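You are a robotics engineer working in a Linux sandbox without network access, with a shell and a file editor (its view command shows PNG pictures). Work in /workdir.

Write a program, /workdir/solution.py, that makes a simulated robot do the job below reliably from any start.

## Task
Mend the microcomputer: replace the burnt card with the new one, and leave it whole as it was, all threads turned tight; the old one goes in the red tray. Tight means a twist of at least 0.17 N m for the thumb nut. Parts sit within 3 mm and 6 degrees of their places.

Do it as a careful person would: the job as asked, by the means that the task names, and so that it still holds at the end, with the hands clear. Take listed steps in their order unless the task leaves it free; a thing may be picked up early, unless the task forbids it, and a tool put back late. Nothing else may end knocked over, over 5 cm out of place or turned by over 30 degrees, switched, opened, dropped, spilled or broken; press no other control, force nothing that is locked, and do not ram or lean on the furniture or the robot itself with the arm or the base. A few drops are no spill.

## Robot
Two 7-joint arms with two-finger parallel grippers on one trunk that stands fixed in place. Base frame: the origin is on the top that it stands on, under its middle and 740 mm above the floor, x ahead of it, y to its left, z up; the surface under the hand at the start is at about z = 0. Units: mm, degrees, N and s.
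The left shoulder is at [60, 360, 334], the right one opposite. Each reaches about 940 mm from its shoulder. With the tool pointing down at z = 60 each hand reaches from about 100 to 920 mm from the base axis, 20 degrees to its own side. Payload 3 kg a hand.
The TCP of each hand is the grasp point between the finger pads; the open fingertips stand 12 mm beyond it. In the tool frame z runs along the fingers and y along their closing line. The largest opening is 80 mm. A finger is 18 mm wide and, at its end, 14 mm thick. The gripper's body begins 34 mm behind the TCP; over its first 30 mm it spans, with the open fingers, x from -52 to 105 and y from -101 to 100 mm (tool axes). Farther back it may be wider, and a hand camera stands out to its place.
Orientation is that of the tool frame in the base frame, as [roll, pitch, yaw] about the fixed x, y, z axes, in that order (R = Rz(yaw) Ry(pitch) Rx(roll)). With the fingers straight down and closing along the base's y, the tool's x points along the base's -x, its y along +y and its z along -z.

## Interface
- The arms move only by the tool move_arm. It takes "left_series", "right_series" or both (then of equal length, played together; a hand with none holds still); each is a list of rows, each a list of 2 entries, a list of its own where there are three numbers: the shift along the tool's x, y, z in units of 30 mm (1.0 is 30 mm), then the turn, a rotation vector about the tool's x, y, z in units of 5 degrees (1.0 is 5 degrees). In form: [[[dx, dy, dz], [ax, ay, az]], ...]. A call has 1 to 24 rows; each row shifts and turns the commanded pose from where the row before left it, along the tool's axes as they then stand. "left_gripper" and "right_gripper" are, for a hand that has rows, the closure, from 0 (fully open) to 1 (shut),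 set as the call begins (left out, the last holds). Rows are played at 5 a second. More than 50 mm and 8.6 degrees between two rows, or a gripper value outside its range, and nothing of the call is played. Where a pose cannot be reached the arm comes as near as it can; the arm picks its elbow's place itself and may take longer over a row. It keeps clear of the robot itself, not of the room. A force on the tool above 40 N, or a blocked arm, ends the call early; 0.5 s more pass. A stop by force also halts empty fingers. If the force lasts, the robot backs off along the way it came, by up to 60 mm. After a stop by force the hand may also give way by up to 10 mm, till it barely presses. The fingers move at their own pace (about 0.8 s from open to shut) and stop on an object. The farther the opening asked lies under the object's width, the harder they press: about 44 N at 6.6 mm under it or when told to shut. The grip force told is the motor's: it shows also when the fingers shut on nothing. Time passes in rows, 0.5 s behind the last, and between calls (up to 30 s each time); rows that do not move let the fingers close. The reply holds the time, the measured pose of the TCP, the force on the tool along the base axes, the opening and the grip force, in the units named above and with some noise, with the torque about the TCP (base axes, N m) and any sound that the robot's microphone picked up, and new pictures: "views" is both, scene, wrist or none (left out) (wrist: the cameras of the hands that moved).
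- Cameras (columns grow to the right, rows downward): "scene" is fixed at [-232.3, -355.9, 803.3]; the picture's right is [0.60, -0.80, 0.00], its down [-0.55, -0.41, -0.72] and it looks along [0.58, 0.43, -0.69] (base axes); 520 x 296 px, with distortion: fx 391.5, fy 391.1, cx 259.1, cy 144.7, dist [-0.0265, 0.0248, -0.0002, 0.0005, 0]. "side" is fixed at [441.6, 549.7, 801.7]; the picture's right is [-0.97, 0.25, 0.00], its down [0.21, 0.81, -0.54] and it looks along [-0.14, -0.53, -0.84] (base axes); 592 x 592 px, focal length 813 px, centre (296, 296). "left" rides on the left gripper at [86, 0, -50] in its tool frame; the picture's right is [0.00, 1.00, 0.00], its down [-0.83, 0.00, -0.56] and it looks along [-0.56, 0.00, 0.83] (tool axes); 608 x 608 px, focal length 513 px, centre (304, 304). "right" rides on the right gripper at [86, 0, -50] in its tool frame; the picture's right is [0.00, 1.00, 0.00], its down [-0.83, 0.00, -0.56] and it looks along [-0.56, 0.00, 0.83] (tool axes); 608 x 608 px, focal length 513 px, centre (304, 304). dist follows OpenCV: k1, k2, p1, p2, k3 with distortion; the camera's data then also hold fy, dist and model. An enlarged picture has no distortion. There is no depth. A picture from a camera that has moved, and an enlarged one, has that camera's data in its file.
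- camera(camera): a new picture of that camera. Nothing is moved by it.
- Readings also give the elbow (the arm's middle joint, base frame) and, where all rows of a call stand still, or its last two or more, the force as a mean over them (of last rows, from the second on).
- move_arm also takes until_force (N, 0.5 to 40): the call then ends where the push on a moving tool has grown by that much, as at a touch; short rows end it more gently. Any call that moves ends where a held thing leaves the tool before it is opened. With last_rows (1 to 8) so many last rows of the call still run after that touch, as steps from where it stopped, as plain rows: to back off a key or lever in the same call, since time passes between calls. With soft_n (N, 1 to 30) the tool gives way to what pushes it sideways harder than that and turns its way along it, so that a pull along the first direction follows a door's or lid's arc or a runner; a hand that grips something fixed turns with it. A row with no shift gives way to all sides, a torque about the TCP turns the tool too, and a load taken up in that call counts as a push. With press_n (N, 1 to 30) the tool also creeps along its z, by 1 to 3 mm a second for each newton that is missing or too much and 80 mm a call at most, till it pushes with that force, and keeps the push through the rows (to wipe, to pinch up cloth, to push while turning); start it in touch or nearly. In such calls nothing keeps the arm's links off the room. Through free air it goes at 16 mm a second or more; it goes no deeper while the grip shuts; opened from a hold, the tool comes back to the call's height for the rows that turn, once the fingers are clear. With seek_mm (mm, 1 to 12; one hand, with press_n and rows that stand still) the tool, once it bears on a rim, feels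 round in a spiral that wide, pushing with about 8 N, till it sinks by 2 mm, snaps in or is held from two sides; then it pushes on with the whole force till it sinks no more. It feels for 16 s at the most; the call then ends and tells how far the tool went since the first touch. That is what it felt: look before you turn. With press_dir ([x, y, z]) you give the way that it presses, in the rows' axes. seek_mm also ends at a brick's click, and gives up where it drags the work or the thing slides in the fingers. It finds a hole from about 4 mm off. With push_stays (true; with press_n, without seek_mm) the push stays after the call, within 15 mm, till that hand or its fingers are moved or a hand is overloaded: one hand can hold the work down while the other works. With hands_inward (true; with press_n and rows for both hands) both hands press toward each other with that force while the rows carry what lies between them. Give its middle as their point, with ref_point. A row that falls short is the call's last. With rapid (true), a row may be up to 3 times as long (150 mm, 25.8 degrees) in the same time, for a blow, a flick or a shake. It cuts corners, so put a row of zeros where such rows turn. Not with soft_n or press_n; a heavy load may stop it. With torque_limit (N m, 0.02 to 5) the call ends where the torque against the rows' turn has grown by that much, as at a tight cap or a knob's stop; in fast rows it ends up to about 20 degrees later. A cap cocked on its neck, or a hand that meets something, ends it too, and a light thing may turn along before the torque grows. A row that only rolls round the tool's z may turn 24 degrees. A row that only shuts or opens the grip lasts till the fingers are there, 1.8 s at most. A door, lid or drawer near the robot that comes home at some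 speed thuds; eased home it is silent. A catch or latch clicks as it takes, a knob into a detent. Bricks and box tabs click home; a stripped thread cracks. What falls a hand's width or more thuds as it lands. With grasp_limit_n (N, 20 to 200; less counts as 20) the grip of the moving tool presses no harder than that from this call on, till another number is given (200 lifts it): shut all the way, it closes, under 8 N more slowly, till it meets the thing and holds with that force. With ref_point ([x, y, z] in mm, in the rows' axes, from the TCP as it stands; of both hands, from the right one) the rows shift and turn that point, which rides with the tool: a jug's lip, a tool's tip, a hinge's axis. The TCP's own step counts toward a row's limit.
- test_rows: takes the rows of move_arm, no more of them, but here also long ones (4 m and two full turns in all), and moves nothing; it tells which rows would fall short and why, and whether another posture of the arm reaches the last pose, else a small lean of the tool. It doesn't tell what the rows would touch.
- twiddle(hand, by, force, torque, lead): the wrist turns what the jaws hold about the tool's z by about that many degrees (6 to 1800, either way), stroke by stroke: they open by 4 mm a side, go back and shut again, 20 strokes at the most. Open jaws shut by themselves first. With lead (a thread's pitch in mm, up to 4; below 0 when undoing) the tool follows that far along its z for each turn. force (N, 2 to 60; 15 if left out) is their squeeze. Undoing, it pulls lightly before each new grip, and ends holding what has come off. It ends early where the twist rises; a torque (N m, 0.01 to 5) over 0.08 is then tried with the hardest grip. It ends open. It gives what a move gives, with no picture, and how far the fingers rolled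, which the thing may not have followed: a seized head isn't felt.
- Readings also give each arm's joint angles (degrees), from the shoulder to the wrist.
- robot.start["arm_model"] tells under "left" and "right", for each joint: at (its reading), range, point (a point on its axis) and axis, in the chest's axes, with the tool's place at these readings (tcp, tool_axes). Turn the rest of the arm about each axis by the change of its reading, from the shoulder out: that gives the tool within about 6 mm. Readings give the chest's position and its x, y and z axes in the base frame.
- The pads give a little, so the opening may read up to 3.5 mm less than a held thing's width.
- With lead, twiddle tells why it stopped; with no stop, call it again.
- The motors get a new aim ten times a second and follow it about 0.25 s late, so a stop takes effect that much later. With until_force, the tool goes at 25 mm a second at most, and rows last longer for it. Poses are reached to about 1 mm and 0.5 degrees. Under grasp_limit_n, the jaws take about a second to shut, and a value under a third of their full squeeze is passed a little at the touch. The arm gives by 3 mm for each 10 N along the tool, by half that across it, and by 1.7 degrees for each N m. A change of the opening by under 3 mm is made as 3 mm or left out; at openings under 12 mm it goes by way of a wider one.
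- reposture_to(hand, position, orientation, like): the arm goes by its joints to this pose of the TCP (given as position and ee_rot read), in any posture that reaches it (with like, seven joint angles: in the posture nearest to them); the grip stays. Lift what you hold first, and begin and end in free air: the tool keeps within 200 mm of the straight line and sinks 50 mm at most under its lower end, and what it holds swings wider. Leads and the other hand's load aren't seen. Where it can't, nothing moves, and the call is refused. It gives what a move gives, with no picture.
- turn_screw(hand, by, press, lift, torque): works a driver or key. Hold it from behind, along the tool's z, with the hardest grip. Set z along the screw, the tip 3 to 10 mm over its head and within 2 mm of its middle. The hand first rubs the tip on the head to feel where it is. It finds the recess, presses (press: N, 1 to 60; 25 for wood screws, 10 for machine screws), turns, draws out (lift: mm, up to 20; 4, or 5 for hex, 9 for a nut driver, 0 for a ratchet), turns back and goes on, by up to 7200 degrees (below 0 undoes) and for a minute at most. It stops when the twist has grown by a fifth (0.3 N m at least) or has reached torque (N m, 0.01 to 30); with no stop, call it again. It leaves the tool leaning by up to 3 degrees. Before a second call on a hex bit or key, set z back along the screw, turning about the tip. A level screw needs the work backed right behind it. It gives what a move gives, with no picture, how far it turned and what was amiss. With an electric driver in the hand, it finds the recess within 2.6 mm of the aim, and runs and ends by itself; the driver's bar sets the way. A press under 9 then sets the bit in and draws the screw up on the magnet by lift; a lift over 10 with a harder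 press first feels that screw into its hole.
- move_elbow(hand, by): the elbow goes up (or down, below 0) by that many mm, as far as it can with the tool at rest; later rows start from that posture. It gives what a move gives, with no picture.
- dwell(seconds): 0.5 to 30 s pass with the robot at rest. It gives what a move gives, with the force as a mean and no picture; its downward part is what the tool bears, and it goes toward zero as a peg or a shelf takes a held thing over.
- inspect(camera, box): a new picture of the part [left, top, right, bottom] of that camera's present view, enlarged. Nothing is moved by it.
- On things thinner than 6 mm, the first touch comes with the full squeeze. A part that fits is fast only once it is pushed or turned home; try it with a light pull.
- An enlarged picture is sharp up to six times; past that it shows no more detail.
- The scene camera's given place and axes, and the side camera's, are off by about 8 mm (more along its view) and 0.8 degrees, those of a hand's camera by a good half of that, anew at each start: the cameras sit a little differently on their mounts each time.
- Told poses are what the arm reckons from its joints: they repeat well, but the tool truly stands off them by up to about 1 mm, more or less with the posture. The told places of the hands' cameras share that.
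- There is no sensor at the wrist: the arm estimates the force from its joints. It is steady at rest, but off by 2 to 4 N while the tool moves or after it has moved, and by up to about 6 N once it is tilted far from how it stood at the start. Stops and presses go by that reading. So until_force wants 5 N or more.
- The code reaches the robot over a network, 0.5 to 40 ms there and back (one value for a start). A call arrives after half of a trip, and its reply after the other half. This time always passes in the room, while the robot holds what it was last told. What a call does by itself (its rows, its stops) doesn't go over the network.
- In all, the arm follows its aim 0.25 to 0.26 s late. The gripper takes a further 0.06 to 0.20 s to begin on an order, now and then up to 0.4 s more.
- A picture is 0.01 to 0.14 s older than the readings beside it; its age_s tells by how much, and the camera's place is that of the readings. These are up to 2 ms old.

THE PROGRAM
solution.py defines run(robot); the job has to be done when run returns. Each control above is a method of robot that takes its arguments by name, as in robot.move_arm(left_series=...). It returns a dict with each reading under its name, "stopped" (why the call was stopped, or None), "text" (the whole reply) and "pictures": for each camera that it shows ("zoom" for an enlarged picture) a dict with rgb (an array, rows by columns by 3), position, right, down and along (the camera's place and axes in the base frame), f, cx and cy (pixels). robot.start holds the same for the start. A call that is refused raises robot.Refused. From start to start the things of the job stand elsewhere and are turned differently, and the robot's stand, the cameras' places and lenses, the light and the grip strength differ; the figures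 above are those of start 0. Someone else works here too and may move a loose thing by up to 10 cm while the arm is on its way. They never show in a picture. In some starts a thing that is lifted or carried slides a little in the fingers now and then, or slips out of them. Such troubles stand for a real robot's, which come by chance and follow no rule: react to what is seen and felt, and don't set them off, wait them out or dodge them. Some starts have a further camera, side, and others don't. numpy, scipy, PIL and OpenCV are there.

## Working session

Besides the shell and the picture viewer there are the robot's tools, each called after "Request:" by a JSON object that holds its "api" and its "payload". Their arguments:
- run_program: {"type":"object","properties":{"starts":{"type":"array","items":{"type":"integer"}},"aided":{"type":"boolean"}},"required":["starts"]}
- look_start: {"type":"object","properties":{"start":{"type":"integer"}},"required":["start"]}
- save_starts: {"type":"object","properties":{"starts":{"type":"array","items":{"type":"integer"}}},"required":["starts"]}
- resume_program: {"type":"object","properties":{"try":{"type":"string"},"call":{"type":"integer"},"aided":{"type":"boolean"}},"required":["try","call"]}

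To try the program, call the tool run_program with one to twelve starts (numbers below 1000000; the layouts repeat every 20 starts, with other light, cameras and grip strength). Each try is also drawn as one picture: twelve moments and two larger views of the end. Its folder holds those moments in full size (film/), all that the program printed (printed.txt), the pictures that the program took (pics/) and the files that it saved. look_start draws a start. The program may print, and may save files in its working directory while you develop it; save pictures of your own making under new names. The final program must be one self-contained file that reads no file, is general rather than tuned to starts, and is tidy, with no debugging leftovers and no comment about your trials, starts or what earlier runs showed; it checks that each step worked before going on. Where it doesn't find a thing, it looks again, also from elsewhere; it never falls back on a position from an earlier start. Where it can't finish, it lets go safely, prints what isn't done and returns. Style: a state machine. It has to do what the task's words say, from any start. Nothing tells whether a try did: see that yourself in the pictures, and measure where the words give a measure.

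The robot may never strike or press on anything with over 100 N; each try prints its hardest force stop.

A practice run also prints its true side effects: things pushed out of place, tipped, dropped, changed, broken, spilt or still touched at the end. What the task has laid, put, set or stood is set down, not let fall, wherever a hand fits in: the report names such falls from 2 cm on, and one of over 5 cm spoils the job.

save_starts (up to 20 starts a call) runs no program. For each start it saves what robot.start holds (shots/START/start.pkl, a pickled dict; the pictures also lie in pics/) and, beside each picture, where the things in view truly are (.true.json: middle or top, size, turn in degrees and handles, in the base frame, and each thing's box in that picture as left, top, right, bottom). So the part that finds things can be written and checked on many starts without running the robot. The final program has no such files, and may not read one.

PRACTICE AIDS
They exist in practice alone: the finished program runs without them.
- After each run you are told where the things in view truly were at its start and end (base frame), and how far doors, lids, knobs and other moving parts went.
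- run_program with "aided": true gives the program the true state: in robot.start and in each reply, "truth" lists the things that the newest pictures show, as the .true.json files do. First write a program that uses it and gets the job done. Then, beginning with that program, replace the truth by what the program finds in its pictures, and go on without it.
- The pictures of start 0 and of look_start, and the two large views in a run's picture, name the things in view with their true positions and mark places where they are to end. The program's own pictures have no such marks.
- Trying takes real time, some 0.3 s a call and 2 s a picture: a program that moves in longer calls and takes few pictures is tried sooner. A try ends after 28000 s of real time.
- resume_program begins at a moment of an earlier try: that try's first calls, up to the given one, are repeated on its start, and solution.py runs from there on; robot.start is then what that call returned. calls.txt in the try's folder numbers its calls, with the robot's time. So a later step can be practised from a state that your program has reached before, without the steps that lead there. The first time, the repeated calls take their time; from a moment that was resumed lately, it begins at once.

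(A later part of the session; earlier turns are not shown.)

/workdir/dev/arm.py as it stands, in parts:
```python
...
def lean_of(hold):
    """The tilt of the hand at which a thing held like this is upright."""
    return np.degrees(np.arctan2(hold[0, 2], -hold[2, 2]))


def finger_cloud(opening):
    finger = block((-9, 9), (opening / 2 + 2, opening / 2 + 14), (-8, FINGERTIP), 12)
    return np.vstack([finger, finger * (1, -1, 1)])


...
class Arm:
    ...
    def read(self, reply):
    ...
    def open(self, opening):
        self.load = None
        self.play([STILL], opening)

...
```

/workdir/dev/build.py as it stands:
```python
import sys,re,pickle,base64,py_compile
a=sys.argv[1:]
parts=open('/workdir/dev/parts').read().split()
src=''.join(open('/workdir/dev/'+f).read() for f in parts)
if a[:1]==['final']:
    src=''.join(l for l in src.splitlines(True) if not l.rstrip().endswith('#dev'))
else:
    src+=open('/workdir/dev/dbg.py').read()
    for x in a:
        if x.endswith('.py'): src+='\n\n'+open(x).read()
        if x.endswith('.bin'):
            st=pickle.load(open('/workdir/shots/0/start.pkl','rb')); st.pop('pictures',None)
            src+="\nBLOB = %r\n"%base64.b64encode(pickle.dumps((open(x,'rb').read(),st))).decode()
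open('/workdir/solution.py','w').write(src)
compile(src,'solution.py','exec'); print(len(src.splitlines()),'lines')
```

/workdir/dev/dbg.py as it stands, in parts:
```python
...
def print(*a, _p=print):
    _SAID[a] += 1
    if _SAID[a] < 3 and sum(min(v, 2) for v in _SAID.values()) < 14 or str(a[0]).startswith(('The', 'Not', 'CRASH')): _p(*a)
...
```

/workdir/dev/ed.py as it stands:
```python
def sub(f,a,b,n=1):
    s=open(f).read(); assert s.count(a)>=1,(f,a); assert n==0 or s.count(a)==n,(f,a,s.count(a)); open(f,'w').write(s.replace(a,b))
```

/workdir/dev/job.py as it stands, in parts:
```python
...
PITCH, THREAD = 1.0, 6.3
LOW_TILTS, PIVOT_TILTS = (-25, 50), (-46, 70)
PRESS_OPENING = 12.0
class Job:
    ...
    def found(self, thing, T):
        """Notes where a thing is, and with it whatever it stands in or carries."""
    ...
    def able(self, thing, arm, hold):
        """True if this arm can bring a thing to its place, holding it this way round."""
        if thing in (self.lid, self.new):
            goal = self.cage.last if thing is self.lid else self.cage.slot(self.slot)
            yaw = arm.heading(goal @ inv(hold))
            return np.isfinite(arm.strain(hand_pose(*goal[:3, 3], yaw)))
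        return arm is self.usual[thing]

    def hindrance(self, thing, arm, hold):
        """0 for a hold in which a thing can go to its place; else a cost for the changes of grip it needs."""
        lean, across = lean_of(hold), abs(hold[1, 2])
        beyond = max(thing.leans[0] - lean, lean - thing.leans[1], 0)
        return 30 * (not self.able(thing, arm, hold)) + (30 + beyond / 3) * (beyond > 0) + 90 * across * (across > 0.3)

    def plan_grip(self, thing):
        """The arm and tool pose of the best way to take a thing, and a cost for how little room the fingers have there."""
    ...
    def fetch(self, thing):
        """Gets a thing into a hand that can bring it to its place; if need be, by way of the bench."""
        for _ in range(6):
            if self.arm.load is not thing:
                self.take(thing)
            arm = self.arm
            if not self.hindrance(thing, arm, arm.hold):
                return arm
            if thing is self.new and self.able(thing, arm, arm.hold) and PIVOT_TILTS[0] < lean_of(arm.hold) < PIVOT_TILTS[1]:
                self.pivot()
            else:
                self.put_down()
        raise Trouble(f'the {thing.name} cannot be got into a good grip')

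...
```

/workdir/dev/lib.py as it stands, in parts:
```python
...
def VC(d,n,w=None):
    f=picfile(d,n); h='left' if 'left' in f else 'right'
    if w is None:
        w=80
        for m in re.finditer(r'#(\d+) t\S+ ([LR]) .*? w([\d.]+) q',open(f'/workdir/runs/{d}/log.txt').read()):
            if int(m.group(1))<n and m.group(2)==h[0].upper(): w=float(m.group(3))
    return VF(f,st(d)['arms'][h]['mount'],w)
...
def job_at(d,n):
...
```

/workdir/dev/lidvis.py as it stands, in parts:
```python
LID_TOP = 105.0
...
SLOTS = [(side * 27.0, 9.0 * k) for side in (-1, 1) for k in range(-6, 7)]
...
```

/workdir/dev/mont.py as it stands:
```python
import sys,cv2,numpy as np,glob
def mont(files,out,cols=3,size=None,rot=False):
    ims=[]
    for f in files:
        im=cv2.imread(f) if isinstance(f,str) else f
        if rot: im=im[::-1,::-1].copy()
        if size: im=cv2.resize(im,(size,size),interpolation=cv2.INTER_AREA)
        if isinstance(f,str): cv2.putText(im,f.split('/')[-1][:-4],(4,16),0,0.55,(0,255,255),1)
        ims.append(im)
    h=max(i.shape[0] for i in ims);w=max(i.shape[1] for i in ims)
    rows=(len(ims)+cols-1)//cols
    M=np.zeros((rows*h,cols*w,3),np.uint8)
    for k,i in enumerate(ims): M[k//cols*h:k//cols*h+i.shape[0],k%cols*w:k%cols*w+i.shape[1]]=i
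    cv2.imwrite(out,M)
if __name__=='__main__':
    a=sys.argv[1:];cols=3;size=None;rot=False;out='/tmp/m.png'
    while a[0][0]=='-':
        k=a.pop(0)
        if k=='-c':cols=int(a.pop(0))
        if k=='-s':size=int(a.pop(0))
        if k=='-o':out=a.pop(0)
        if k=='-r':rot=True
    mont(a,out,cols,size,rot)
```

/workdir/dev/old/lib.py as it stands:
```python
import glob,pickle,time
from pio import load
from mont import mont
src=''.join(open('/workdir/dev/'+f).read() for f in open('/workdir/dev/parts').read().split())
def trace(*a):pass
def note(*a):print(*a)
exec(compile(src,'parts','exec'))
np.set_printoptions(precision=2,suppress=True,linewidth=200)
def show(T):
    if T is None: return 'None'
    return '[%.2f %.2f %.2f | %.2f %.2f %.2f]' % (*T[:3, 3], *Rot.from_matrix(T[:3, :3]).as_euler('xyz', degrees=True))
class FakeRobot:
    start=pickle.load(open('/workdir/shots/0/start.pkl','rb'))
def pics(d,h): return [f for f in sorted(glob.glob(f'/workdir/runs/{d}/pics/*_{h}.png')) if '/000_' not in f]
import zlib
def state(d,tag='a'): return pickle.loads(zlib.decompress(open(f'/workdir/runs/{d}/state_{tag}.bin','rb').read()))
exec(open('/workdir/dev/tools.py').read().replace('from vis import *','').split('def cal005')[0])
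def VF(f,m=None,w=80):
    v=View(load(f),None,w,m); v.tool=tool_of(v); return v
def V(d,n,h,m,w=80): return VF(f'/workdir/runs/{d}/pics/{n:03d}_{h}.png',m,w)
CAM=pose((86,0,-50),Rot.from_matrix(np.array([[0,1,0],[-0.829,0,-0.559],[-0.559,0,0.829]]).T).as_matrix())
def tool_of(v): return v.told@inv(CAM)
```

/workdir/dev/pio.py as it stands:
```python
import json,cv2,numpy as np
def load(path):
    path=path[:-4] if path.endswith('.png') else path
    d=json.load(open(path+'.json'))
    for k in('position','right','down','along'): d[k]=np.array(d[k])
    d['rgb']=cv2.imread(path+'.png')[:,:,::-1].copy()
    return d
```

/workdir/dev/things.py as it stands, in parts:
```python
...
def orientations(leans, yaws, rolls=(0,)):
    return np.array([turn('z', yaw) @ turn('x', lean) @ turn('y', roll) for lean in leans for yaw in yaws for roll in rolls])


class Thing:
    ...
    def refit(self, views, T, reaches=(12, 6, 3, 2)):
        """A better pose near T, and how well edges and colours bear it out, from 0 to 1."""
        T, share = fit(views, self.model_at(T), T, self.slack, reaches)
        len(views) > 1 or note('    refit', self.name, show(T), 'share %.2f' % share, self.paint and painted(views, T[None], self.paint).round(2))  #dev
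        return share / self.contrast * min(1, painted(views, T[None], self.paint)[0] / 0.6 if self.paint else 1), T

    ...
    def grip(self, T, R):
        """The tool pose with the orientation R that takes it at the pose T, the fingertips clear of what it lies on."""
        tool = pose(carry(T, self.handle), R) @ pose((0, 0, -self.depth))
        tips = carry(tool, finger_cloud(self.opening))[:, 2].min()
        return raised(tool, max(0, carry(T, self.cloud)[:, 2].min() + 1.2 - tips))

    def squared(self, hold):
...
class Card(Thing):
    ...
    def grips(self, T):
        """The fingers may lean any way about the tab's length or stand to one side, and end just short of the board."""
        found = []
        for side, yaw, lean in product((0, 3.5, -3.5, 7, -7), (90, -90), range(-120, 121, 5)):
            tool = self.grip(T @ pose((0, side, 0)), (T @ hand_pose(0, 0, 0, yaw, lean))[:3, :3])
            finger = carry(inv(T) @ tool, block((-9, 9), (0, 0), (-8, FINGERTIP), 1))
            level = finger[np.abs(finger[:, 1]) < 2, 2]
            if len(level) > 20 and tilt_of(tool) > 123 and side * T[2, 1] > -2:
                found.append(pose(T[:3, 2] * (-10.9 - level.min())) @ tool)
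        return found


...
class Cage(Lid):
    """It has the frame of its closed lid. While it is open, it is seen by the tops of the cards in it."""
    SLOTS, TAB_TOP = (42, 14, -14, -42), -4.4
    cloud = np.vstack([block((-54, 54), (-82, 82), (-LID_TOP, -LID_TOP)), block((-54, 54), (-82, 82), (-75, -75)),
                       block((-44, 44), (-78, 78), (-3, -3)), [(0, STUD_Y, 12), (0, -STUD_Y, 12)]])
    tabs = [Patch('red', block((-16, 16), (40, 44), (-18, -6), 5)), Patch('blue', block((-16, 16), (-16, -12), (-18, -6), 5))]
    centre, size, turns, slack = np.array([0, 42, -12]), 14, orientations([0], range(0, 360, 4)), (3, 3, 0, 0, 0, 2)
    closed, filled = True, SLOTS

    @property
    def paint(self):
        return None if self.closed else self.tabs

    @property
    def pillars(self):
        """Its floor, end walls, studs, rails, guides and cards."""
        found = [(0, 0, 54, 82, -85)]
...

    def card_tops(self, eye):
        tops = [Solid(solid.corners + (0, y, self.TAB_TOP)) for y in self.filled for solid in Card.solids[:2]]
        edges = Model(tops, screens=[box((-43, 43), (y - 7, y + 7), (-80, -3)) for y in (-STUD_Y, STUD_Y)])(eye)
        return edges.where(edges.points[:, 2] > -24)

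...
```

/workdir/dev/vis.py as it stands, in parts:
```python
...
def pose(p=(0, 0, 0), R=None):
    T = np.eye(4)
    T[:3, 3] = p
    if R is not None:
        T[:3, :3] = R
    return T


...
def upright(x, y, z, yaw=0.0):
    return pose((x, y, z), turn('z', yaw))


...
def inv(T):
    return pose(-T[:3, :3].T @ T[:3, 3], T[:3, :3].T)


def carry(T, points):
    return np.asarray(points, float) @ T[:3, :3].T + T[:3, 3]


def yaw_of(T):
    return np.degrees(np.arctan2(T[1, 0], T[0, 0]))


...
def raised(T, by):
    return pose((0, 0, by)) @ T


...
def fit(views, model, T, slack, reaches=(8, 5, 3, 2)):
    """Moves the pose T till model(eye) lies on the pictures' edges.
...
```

```bash
cd /workdir/dev; cat vis.py
```

```text
from collections import Counter
from contextlib import suppress
from functools import cached_property
from itertools import product

import cv2
import numpy as np
from scipy.ndimage import maximum_filter1d
from scipy.optimize import least_squares
from scipy.spatial import ConvexHull
from scipy.spatial.transform import Rotation as Rot

UP = np.array([0.0, 0.0, 1.0])


def first(pair):
    return pair[0]


def pose(p=(0, 0, 0), R=None):
    T = np.eye(4)
    T[:3, 3] = p
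    if R is not None:
        T[:3, :3] = R
    return T


def turn(axis, degrees):
    return Rot.from_euler(axis, degrees, degrees=True).as_matrix()


def upright(x, y, z, yaw=0.0):
    return pose((x, y, z), turn('z', yaw))


def nudge(v):
    """Pose from three shifts (mm) and a rotation vector (degrees); several poses from rows of them."""
    v = np.asarray(v, float)
    T = np.tile(np.eye(4), v.shape[:-1] + (1, 1))
    T[..., :3, 3], T[..., :3, :3] = v[..., :3], Rot.from_rotvec(np.radians(v[..., 3:])).as_matrix()
    return T


def inv(T):
    return pose(-T[:3, :3].T @ T[:3, 3], T[:3, :3].T)


def carry(T, points):
    return np.asarray(points, float) @ T[:3, :3].T + T[:3, 3]


def yaw_of(T):
    return np.degrees(np.arctan2(T[1, 0], T[0, 0]))


def tilt_of(T):
    return np.degrees(np.arccos(np.clip(T[2, 2], -1, 1)))


def angle_between(A, B):
    return np.degrees(np.arccos(np.clip((np.trace(A[:3, :3].T @ B[:3, :3]) - 1) / 2, -1, 1)))


def distance(A, B):
    return np.linalg.norm((A - B)[:3, 3])


def wrap(angle, period=360.0):
    return (angle + period / 2) % period - period / 2


def raised(T, by):
    return pose((0, 0, by)) @ T


def drawn_back(T, by):
    """A tool pose moved back along its fingers."""
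    return T @ pose((0, 0, -by))


def carry_each(poses, points):
    """The points as each of several poses puts them: (poses, points, 3)."""
    poses = np.asarray(poses)
    return points @ poses[:, :3, :3].transpose(0, 2, 1) + poses[:, None, :3, 3]


def block(xs, ys, zs, step=10.0):
    """Points that fill a box given by three (low, high) pairs."""
    axes = [np.linspace(low, high, int(np.ceil((high - low) / step)) + 1) for low, high in (xs, ys, zs)]
    return np.stack(np.meshgrid(*axes, indexing='ij'), -1).reshape(-1, 3)


def ramp(values, zero, one):
    return np.clip((values - zero) / (one - zero), 0, 1)


class View:
    """A hand camera's picture.

    `mount` corrects the camera's told pose; `screens` are the solids, with their poses,
    that the hand itself puts in front of the camera.
    """

    def __init__(self, picture, mount, screens):
        self.rgb, self.screens = np.asarray(picture['rgb'], np.float32), screens
        self.f = picture['f']
        self.centre = np.array([picture['cx'], picture['cy']]) - 0.5
        axes = np.column_stack([picture['right'], picture['down'], picture['along']])
        self.told = pose(picture['position'], Rot.from_matrix(axes).as_matrix())
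        self.T = self.told if mount is None else self.told @ mount
        self.smooth = cv2.GaussianBlur(self.rgb, (0, 0), 0.6)

    @property
    def eye(self):
        return self.T[:3, 3]

    def pixels(self, local):
        return self.f * local[..., :2] / np.maximum(local[..., 2:], 1e-3) + self.centre

    def project(self, points):
        return self.pixels(carry(inv(self.T), points))

    def shows(self, uv, margin=0):
        h, w = self.rgb.shape[:2]
        return np.all((uv >= margin) & (uv <= np.array([w, h]) - 1 - margin), axis=-1)

    def unhidden(self, points):
        return ~np.any([solid.hides(carry(inv(T), points), carry(inv(T), self.eye)) for solid, T in self.screens], 0)

    @cached_property
    def clear(self):
        """1 at the pixels that no screen covers, else 0."""
        mask = np.ones(self.rgb.shape[:2], np.float32)
        for solid, T in self.screens:
            cv2.fillConvexPoly(mask, cv2.convexHull(np.int32(self.project(carry(T, solid.corners)))), 0)
        return cv2.erode(mask, np.ones((5, 5), np.uint8))

    def sees(self, uv):
        return self.shows(uv, 2) & (self.sample(self.clear, uv) > 0.5)

    @cached_property
    def hues(self):
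        """Red against blue and green against both, as logarithms: these hardly change in shadow."""
        r, g, b = np.moveaxis(np.log(cv2.GaussianBlur(self.rgb, (0, 0), 1.0) + 2), -1, 0)
        return np.dstack([r - b, 2 * g - r - b])

    @cached_property
    def colours(self):
        """How well each pixel answers to some named colours, from 0 to 1."""
        warm, green = np.moveaxis(self.hues, -1, 0)
        grey = cv2.GaussianBlur(self.rgb.mean(2), (0, 0), 1.0) + 5
        around = cv2.morphologyEx(grey, cv2.MORPH_CLOSE, np.ones((self.span(45),) * 2, np.uint8))
        red, dark = ramp(green, -0.3, -0.55) * ramp(warm, 0.6, 0.9), ramp(grey / around, 0.8, 0.55)
        board = ramp(green, 0.25, 0.5) * ramp(warm, 0.45, 0.2)
        return {'yellow': ramp(green, 0.28, 0.5) * ramp(warm, 0.45, 0.7), 'red': red, 'not red': 1 - red,
                'green': board, 'not green': 1 - board, 'blue': ramp(warm, -0.45, -0.8),
                'board': np.maximum(board, 0.7 * ramp(grey, 50, 35)),
                'dark': dark * ramp(np.abs(green), 0.5, 0.25), 'not dark': 1 - dark}

    def span(self, size):
        """About how many pixels a length on the bench covers."""
        return int(np.clip(size * self.f / self.eye[2], 3, 300)) | 1

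    def on_plane(self, uv, z):
        uv = np.asarray(uv, float)
        rays = np.concatenate([(uv - self.centre) / self.f, np.ones(uv.shape[:-1] + (1,))], -1)
        rays = rays @ self.T[:3, :3].T
        return self.eye + rays * ((z - self.eye[2]) / rays[..., 2:])

    def sample(self, image, uv):
        uv = uv.astype(np.float32)
        return cv2.remap(image, uv[..., 0], uv[..., 1], cv2.INTER_LINEAR, borderMode=cv2.BORDER_REPLICATE)

    def plan(self, image, middle, z, half, cell):
        """The image laid on the level plane z (rows along x, columns along y)."""
        steps = np.arange(-half, half + cell / 2, cell)
        x, y = np.meshgrid(middle[0] + steps, middle[1] + steps, indexing='ij')
        points = np.stack([x, y, np.full_like(x, z)], -1)
        uv = self.project(points)
        return self.sample(image, uv), self.shows(uv), points


class Edges:
    """Points on a thing's edges, with their directions.

    `side` points across each edge, out of the face that it bounds; `sign` is +1 where
    that face is brighter than what lies beyond, -1 where darker and 0 where unknown.
    """

    def __init__(self, points, side, along, sign=0):
        self.points = np.asarray(points, float).reshape(-1, 3)
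        self.side = np.broadcast_to(np.asarray(side, float), self.points.shape)
        self.along = np.broadcast_to(np.asarray(along, float), self.points.shape)
        self.sign = np.broadcast_to(sign, len(self.points))

    def __add__(self, other):
        return Edges(*(np.concatenate([getattr(self, k), getattr(other, k)])
                       for k in ('points', 'side', 'along', 'sign')))

    def where(self, keep):
        return Edges(self.points[keep], self.side[keep], self.along[keep], self.sign[keep])

    def facing_away(self, eye):
        """Keeps the edges whose side wall is hidden from the eye."""
        return self.where(np.sum((eye - self.points) * self.side, 1) < 0)


def line(a, b, side, sign=0, step=2.0):
    a, b = np.array(a, float), np.array(b, float)
    length = np.linalg.norm(b - a)
    count = max(1, round(length / step))
    return Edges(a + np.outer((np.arange(count) + 0.5) / count, b - a), side, (b - a) / length, sign)


def arc(centre, radius, start=0, end=360, count=36, sign=0, hole=False):
    a = np.radians(start + (end - start) * (np.arange(count) + 0.5) / count)
    out = np.column_stack([np.cos(a), np.sin(a), 0 * a])
    return Edges(np.asarray(centre) + radius * out, -out if hole else out, np.cross(UP, out), sign)


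def joined(parts):
    parts = list(parts)
    return sum(parts[1:], parts[0])


class Solid:
    """A convex body."""

    def __init__(self, corners, sign=0):
        self.corners = np.asarray(corners, float)
        hull = ConvexHull(self.corners)
        self.planes = hull.equations
        lines, faces = [], []
        for (i, k), j in np.ndenumerate(hull.neighbors):
            m, n = self.planes[[i, j], :3]
            if i < j and m @ n < 0.9999:
                lines.append(line(*self.corners[np.delete(hull.simplices[i], k)], m + n, sign))
                faces += [(i, j)] * len(lines[-1].points)
        self.edges, self.faces = joined(lines), np.array(faces)

    def outline(self, eye):
        front = (self.planes @ np.r_[eye, 1] > 0)[self.faces]
        return self.edges.where(front[:, 0] != front[:, 1])

    def hides(self, points, eye):
        """True where the body lies between a point and the eye."""
        start = points @ self.planes[:, :3].T + self.planes[:, 3] + 0.1
        end = self.planes @ np.r_[eye, 1] + 0.1
        share = start / np.where(start == end, 1e-9, start - end)
        enter = np.where(start > 0, np.where(end > 0, np.inf, share), 0).max(-1)
        return enter < np.where((start <= 0) & (end > 0), share, 1).min(-1)


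def box(xs, ys, zs, bevel=0.0):
    """A box from three (low, high) pairs, with bevelled edges."""
    corners = np.array([(x, y, z) for x in xs for y in ys for z in zs], float)
    inward = np.sign(corners.mean(0) - corners) * bevel
    return Solid(np.vstack([corners + inward * (1 - axis) for axis in np.eye(3)]) if bevel else corners)


def round_body(rings, sign=0, middle=(0, 0), count=32):
    """A body of revolution from (radius, height) pairs."""
    return Solid(np.vstack([arc((*middle, z), radius, count=count).points for radius, z in rings]), sign)


class Model:
    """A thing as a camera sees it: the outlines of its solids and the marks on them."""

    def __init__(self, solids, marks=(), screens=()):
        self.solids, self.marks, self.screens = solids, list(marks), list(screens)

    def __call__(self, eye):
        edges = joined([solid.outline(eye) for solid in self.solids] + self.marks)
        hidden = np.any([solid.hides(edges.points, eye) for solid in self.solids + self.screens], 0)
        return edges.where(~hidden)


FINGER = Solid([(x * s, y, z) for s in (-1, 1) for x, y, z in
                ((10.5, -1.5, 13.2), (10.5, 15, 13.2), (10.5, -1.5, -10), (13, 14, -36), (13, 45, -36))])


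def match_edges(view, edges, T, reach):
    """Seeks each edge point across its line, up to `reach` pixels from where T puts it."""
    to_camera = inv(view.T) @ T
    uv = view.pixels(carry(to_camera, edges.points))
    along = view.pixels(carry(to_camera, edges.points + 0.1 * edges.along)) - uv
    along /= np.linalg.norm(along, axis=1, keepdims=True) + 1e-12
    normal = along[:, ::-1] * [1, -1]
    outward = view.pixels(carry(to_camera, edges.points + 0.1 * edges.side)) - uv
    normal *= np.where(np.sum(outward * normal, 1) < 0, -1, 1)[:, None]
    offsets = np.arange(-reach - 1.5, reach + 1.6, 0.5)
    across = uv[:, None] + offsets[None, :, None] * normal[:, None]
    profile = np.mean([view.sample(view.smooth, across + k * along[:, None]) for k in (-1.5, 0, 1.5)], 0)
    fall = (profile[:, :-4] - profile[:, 4:]) / (profile.mean(1, keepdims=True) + 20)
    offsets = offsets[2:-2]
    strength = np.where(edges.sign[:, None] == 0, np.sqrt(np.mean(fall ** 2, 2)),
                        edges.sign[:, None] * fall.mean(2))
    inner = strength[:, 1:-1]
    peak = (inner >= strength[:, :-2]) & (inner > strength[:, 2:]) & (inner > 0.035)
    merit = np.where(peak, np.sqrt(np.abs(inner)) * np.exp(-0.7 * (offsets[1:-1] / reach) ** 2), 0)
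    rows, best = np.arange(len(uv)), merit.argmax(1) + 1
    a, b, c = (strength[rows, best + k] for k in (-1, 0, 1))
    shift = offsets[best] + 0.25 * (a - c) / np.minimum(a - 2 * b + c, -1e-6)
    shown = view.shows(uv, 4) & view.unhidden(carry(T, edges.points))
    found = shown & (merit.max(1) > 0)
    return edges.points[found], (uv + shift[:, None] * normal)[found], normal[found], shown.sum()


def misfit(view, match, to_camera):
    points, uv, normal, _ = match
    return np.sum((view.pixels(carry(to_camera, points)) - uv) * normal, 1)


def fit(views, model, T, slack, reaches=(8, 5, 3, 2)):
    """Moves the pose T till model(eye) lies on the pictures' edges.

    `slack` holds the expected errors of T along and about its own axes (0: fixed).
    Returns the pose and the share of edge points that agree with it.
    """
    slack = np.array(slack, float)
    free = slack > 0

    def posed(x):
        v = np.zeros(6)
        v[free] = x * slack[free]
        return T @ nudge(v)

    x, share = np.zeros(free.sum()), 0.0
    for reach in reaches:
        now = posed(x)
        matches = [match_edges(v, model(carry(inv(now), v.eye)), now, reach) for v in views]
        if sum(len(m[0]) for m in matches) < 12:
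            return T, 0.0

        def errors(x):
            return np.concatenate([misfit(v, m, inv(v.T) @ posed(x)) for v, m in zip(views, matches)])

        scale = max(0.4, reach / 4)
        x = least_squares(lambda x: np.r_[softened(errors(x), scale), x], x, max_nfev=15).x
        share = np.sum(np.abs(errors(x)) < 1.0) / sum(m[3] for m in matches)
    return posed(x), share


def softened(errors, scale):
    """Residuals whose squares grow only logarithmically, so that stray edges count little."""
    return np.sign(errors) * np.sqrt(np.log1p((errors / scale) ** 2))
```

View /tmp/m.png

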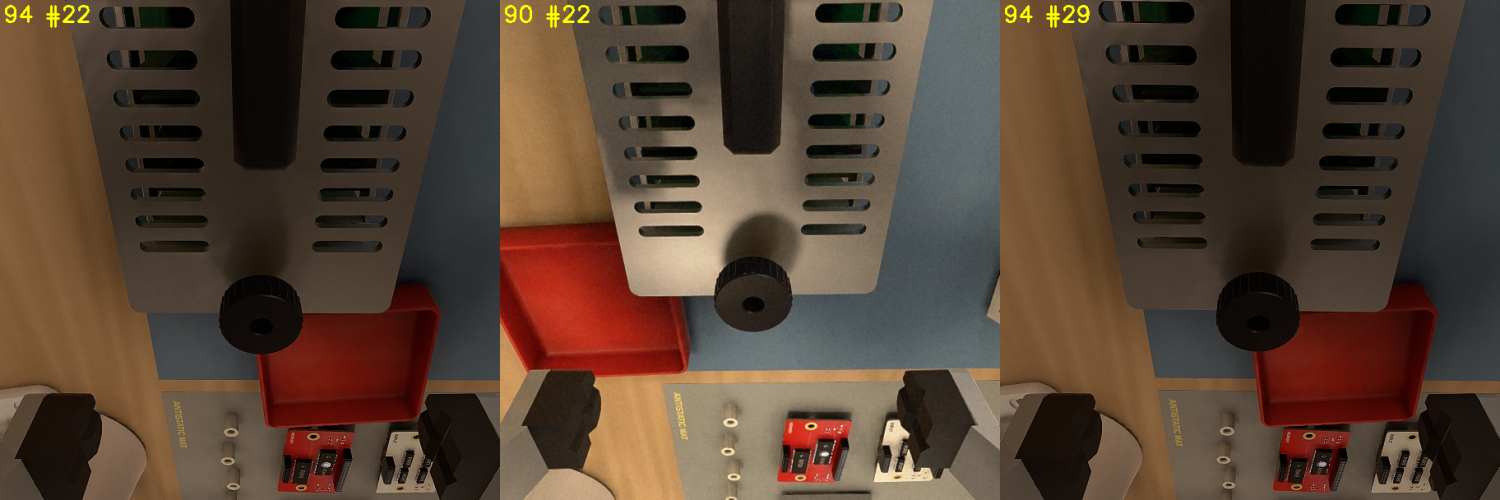

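```bash
cd /workdir/dev; cat > t9.py <<'EOF'
from lib import *
import sys
# closed-cage confirms: shares of the true pose and the slot-shifted ones
rows=[]
for d in sorted(glob.glob('/workdir/runs/02[012]_start*'))+sorted(glob.glob('/workdir/runs/018_start*')):
    d=d.split('/')[-1]
    log=open(f'/workdir/runs/{d}/log.txt').read()
    for m in re.finditer(r'travel<see_cage<(undo|tighten) .*\n  #(\d+) picture.*\n    refit cage \[(\S+) (\S+) \S+ \| \S+ \S+ (\S+)\]',log):
        n=int(m.group(2)); T=upright(float(m.group(3)),float(m.group(4)),105,float(m.group(5)))
        try: v=VC(d,n)
        except Exception as e: continue
        out=[]
        for slack in ((3,3,0,0,0,2),(3,3,1,0.4,0.4,2)):
            r=[fit([v],lid_model,T@pose((0,y,0)),slack,(12,6,3,2)) for y in (0,-9,9)]
            out+=[s for _,s in r]
        rows.append(out+[*(r[0][0]-T)[:3,3]])
        if min(out[0]-max(out[1:3]),out[3]-max(out[4:6]))<0.04: print(d,n,m.group(1),np.round(rows[-1],2))
R=np.array(rows); print(len(R)); print(np.percentile(R,(0,5,50,95,100),axis=0).round(2))
print(np.percentile(R[:,0]-R[:,1:3].max(1),(0,5,50)),np.percentile(R[:,3]-R[:,4:6].max(1),(0,5,50)))
EOF
time ./py < t9.py
```

```text
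022_start90 22 undo [0.63 0.62 0.65 0.99 0.8  0.83 0.07 0.22 0.47]
022_start90 106 undo [ 0.63  0.66  0.6   1.    0.86  0.81  0.   -0.22  0.5 ]
022_start94 22 undo [ 0.38  0.37  0.42  0.99  0.79  0.84 -0.03  0.32  0.74]
022_start94 29 undo [ 0.61  0.58  0.63  0.98  0.78  0.82 -0.05  0.26  0.57]
103
[[ 0.38  0.37  0.42  0.97  0.75  0.75 -0.16 -0.34 -1.1 ]
 [ 0.7   0.57  0.57  0.98  0.77  0.78 -0.1  -0.22 -0.86]
 [ 0.98  0.8   0.79  0.99  0.82  0.81 -0.01  0.   -0.25]
 [ 1.    0.83  0.84  1.    0.84  0.84  0.2   0.2   0.21]
 [ 1.    0.84  0.85  1.    0.86  0.85  0.38  0.35  0.74]]
[-0.04  0.09  0.17] [0.14 0.15 0.17]
real	0m15.269s
user	0m14.995s
sys	0m0.117s
```

```bash
cd /workdir/dev; ./py <<'EOF'
from ed import sub
sub('things.py','''    centre, size, turns, slack = np.array([0, 42, -12]), 14, orientations([0], range(0, 360, 4)), (3, 3, 0, 0, 0, 2)
    closed, filled = True, SLOTS
''','''    centre, size, closed, filled = np.array([0, 42, -12]), 14, True, SLOTS

    @property
    def slack(self):
        return (3, 3, 1, 0.4, 0.4, 2) if self.closed else (3, 3, 0, 0, 0, 2)

    @property
    def turns(self):
        return orientations([0], yaw_of(self.last) + np.arange(-60, 61, 4))
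''')
sub('things.py','''    def card_tops(self, eye):''','''    def refit(self, *arguments):
        merit, T = super().refit(*arguments)
        return merit, upright(*T[:2, 3], LID_TOP, yaw_of(T))

    def card_tops(self, eye):''')
sub('things.py','''        """The tool pose with the orientation R that takes it at the pose T, the fingertips clear of what it lies on."""
        tool = pose(carry(T, self.handle), R) @ pose((0, 0, -self.depth))
        tips = carry(tool, finger_cloud(self.opening))[:, 2].min()
        return raised(tool, max(0, carry(T, self.cloud)[:, 2].min() + 1.2 - tips))
''','''        """The tool pose with the orientation R that takes it at the pose T."""
        return self.off_floor(T, pose(carry(T, self.handle), R) @ pose((0, 0, -self.depth)))

    def off_floor(self, T, tool):
        """Raises a tool pose till the fingertips are clear of what the thing lies on."""
        floor = max(carry(T, self.cloud)[:, 2].min(), 0)
        return raised(tool, max(0, floor + 1.2 - carry(tool, finger_cloud(self.opening))[:, 2].min()))
''')
sub('things.py','''found.append(pose(T[:3, 2] * (-10.9 - level.min())) @ tool)''','''found.append(self.off_floor(T, pose(T[:3, 2] * (-10.9 - level.min())) @ tool))''')
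sub('job.py','LOW_TILTS, PIVOT_TILTS = (-25, 50), (-46, 70)','LOW_TILTS, PIVOT_TILTS = (-20, 50), (-47, 73)')
sub('job.py','''        return 30 * (not self.able(thing, arm, hold)) + (30 + beyond / 3) * (beyond > 0) + 90 * across * (across > 0.3)
''','''        turning = 30 + beyond / 3 + 30 * (thing is self.new and not self.can_pivot(thing, arm, hold))
        return 30 * (not self.able(thing, arm, hold)) + turning * (beyond > 0) + 90 * across * (across > 0.3)

    def can_pivot(self, thing, arm, hold):
        return thing is self.new and self.able(thing, arm, hold) and PIVOT_TILTS[0] < lean_of(hold) < PIVOT_TILTS[1]
''')
sub('job.py','''            if thing is self.new and self.able(thing, arm, arm.hold) and PIVOT_TILTS[0] < lean_of(arm.hold) < PIVOT_TILTS[1]:''','''            if self.can_pivot(thing, arm, arm.hold):''')
EOF
cat > t10.py <<'EOF'
from lib import *
for d,n in (('022_start84',None),('022_start85',None)):
    print(d,[int(f[-8:-4]) for f in sorted(glob.glob(f'/workdir/runs/{d}/state_*.bin'))])
EOF
./py < t10.py; grep -n -E "grip (left|right)|spot|hold \[|TROUBLE|STATE|examine" ../runs/022_start84/log.txt | sed -n 20,90p | cut -c1-150
```

```text
022_start84 [0, 20, 67, 74, 136, 143, 163, 177, 181, 185, 207, 379, 519, 666]
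022_start85 [0, 20, 67, 74, 136, 143, 163, 177, 181, 203, 208, 230, 333, 337, 461, 477, 610, 741]
285:    hold [2.68 0.11 4.87 | 155.03 -0.11 90.18] lean 25.0 share 0.87
287:STATE lay the burnt card in the tray call 177
294:TROUBLE lay the burnt card in the tray the burnt card slipped out of the fingers
295:STATE lay the burnt card in the tray call 181
300:    examine burnt card [241.17 -89.49 117.  ] 1.32 [210.68 -189.47 9.81 | 89.66 1.59 -118.06]
302:STATE put the new card in its slot call 185
312:    examine new card [182.53 173.08  68.  ] 1.37 [180.65 169.98 74.79 | 0.04 0.16 14.23]
314:    grip right 9.3 tight 0 [180.65 169.98 77.19 | 180.00 0.00 -75.77]
327:    hold [-0.84 -0.16 2.61 | -179.25 0.10 -89.50] lean 0.8 share 0.91
335:TROUBLE put the new card in its slot the new card slipped out of the fingers
336:STATE put the new card in its slot call 207
341:    examine new card [204.64  23.05  15.  ] 0.64 [290.67 60.27 150.57 | -24.11 -3.43 -0.20]
342:  #212 t397.5 R travel<views_of<places_to_examine p[238.9 -35.5 289.9] y119.9 F[-0.8, -0.7, -1.3] T-0.26 w80.0 q[54, -28, 6, 153, 4, 54, -62] 
344:  #214 t400.2 R travel<views_of<places_to_examine p[153.0 -19.6 290.2] y39.8 F[-0.9, -0.1, 0.6] T-0.11 w80.0 q[45, -36, 29, 155, 19, 58, 19] 
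353:    examine new card [ 79.52 -55.87   8.79] 1.39 [82.91 -50.27 3.95 | 90.51 0.23 139.22]
375:    examine new card [ 107.85 -143.88    4.  ] 1.36 [111.74 -136.56 4.10 | 89.98 -0.11 158.21]
377:    grip left 118.1 tight 4 [111.05 -138.33 14.50 | -179.89 -0.02 68.21]
397:    hold [2.02 -0.00 10.41 | -90.65 -0.32 -89.37] lean 89.4 share 1.00
399:    spot [116.00 -156.00 0.00 | 0.00 0.00 -120.00]
414:    examine new card [ 112.7  -161.08    3.68] 1.34 [117.13 -153.50 3.95 | 89.96 0.13 149.39]
416:    grip right 104.5 tight 4 [115.81 -155.70 16.55 | -179.86 -24.96 -120.67]
454:    hold [-7.78 -0.60 11.30 | -114.46 0.52 89.98] lean -65.5 share 0.74
456:    spot [260.00 260.00 0.00 | 0.00 0.00 0.00]
472:    examine new card [254.59 259.54   3.7 ] 1.37 [262.61 260.85 3.80 | 90.47 0.81 89.87]
474:    grip right 79.7 tight 0 [260.96 261.05 18.35 | 179.19 5.47 -0.21]
488:    hold [0.71 0.31 14.21 | -95.16 -0.07 -89.09] lean 84.8 share 1.00
490:    spot [276.00 244.00 0.00 | 0.00 0.00 150.00]
504:    examine new card [268.55 248.72   3.74] 1.43 [276.07 245.13 3.72 | 90.33 -0.45 59.00]
506:    grip right 74.4 tight 0 [275.42 245.39 18.12 | -179.55 5.33 -30.96]
520:    hold [0.11 -0.07 15.93 | -94.77 0.23 -89.72] lean 85.2 share 0.96
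522:    spot [276.00 244.00 0.00 | 0.00 0.00 150.00]
537:    examine new card [269.19 248.89   2.8 ] 1.43 [277.03 244.59 3.88 | 90.29 -0.41 60.31]
539:    grip right 74.2 tight 0 [276.37 244.86 18.27 | -179.59 5.29 -29.65]
553:    hold [0.51 -0.09 15.02 | -94.53 -0.25 -90.51] lean 85.5 share 1.00
555:    spot [292.00 244.00 0.00 | 0.00 0.00 150.00]
570:    examine new card [284.09 249.13   2.71] 1.43 [292.37 245.07 3.90 | 90.28 -0.32 60.34]
572:    grip left 67.5 tight 0 [289.69 246.54 16.69 | 179.58 -40.28 150.61]
589:TROUBLE put the new card in its slot the new card slipped out of the fingers
591:STATE put the new card in its slot call 379
602:    examine new card [284.15 250.42  14.94] 1.41 [293.75 247.89 3.68 | 90.42 0.33 62.77]
604:    grip right 71.2 tight 2 [292.15 248.77 14.10 | 179.67 0.42 -27.24]
617:    hold [1.36 0.00 10.60 | -91.47 -0.60 -91.88] lean 88.5 share 1.00
619:    spot [292.00 244.00 0.00 | 0.00 0.00 150.00]
634:    examine new card [286.65 247.71   3.39] 1.41 [293.87 244.11 3.58 | 90.25 -0.26 60.66]
636:    grip right 73.0 tight 0 [293.22 244.40 17.91 | -179.74 5.25 -29.32]
650:    hold [0.97 0.17 15.08 | -94.83 0.04 -90.11] lean 85.2 share 0.99
652:    spot [292.00 244.00 0.00 | 0.00 0.00 150.00]
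667:    examine new card [284.99 248.47   2.8 ] 1.44 [293.97 243.43 3.67 | 90.35 -0.33 60.18]
669:    grip right 73.0 tight 0 [293.33 243.70 18.04 | -179.67 5.35 -29.79]
683:    hold [0.74 -0.41 14.62 | -94.97 0.43 -90.15] lean 85.0 share 0.96
685:    spot [292.00 244.00 0.00 | 0.00 0.00 150.00]
700:    examine new card [285.43 249.34   3.07] 1.42 [292.61 245.29 3.13 | 90.49 -0.38 60.73]
702:    grip right 73.1 tight 0 [291.99 245.53 17.52 | -179.62 5.49 -29.23]
716:    hold [-0.16 -0.21 15.13 | -94.75 0.47 -90.13] lean 85.2 share 0.98
718:    spot [292.00 244.00 0.00 | 0.00 0.00 150.00]
733:    examine new card [283.84 249.63   3.01] 1.41 [291.42 244.87 3.20 | 90.46 -0.34 61.13]
735:    grip right 73.0 tight 0 [290.80 245.12 17.57 | -179.66 5.46 -28.84]
749:    hold [0.97 0.24 14.57 | -94.93 -0.18 -90.27] lean 85.1 share 0.99
751:    spot [292.00 244.00 0.00 | 0.00 0.00 150.00]
766:    examine new card [285.05 248.02   3.13] 1.42 [292.82 244.44 3.55 | 90.37 -0.29 59.92]
768:    grip right 73.0 tight 0 [292.19 244.73 17.90 | -179.71 5.37 -30.05]
782:    hold [0.94 -0.56 15.23 | -95.17 0.82 -89.79] lean 84.8 share 0.96
784:    spot [292.00 244.00 0.00 | 0.00 0.00 150.00]
791:TROUBLE put the new card in its slot the new card cannot be got into a good grip
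793:STATE put the new card in its slot call 519
802:    examine new card [285.01 249.62   3.01] 1.39 [293.23 244.56 3.97 | 90.06 -0.12 60.64]
804:    grip left 67.4 tight 0 [290.52 246.07 16.68 | 179.85 -40.06 150.74]
842:    hold [-10.65 0.33 7.69 | -130.57 -0.23 88.69] lean -49.4 share 0.78
844:    spot [276.00 292.00 0.00 | 0.00 0.00 -30.00]
861:    examine new card [272.31 294.47   4.35] 1.45 [279.79 290.89 4.47 | 90.29 -1.41 61.04]
863:    grip right 64.9 tight 0 [280.80 290.05 16.85 | -178.54 15.28 -28.57]
```

```bash
cd /workdir/dev; cat > t10.py <<'EOF'
from lib import *
import lib
def note(*a): print(*a)
lib.note=note
def P(x,y,z,r,p,w): return pose((x,y,z),Rot.from_euler('xyz',(r,p,w),degrees=True).as_matrix())
for d,n,Ts in (('022_start84',519,[P(293.23,244.56,3.97,90.06,-0.12,60.64),P(262.61,260.85,3.80,90.47,0.81,89.87),P(111.74,-136.56,4.10,89.98,-0.11,158.21),P(279.79,290.89,4.47,90.29,-1.41,61.04)]),):
    for T in Ts:
        job=job_at(d,n); job.left.load=job.right.load=None
        for a in (job.left,job.right): a.reply={'text':''}
        job.found(job.new,T); t=time.time()
        arm,g,tight=job.plan_grip(job.new)
        hold=inv(g)@T
        print('  lean %.1f'%lean_of(hold),job.can_pivot(job.new,arm,hold),'t %.1f'%(time.time()-t))
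EOF
./py < t10.py
```

```text
    grip right 65.5 tight 2 [290.97 245.81 16.86 | -179.87 20.06 -29.32]
  lean 70.0 True t 0.2
    grip right 100.1 tight 0 [262.99 260.99 16.46 | 179.18 10.47 -0.28]
  lean 80.0 False t 0.2
    grip left 148.3 tight 4 [111.05 -138.34 14.58 | -179.89 -0.02 68.21]
  lean 90.0 False t 0.1
    grip right 67.7 tight 3 [276.64 292.36 17.75 | -178.50 20.28 -28.44]
  lean 70.0 True t 0.2
```

```bash
cd /workdir/dev; python build.py
```

```text
2075 lines
```

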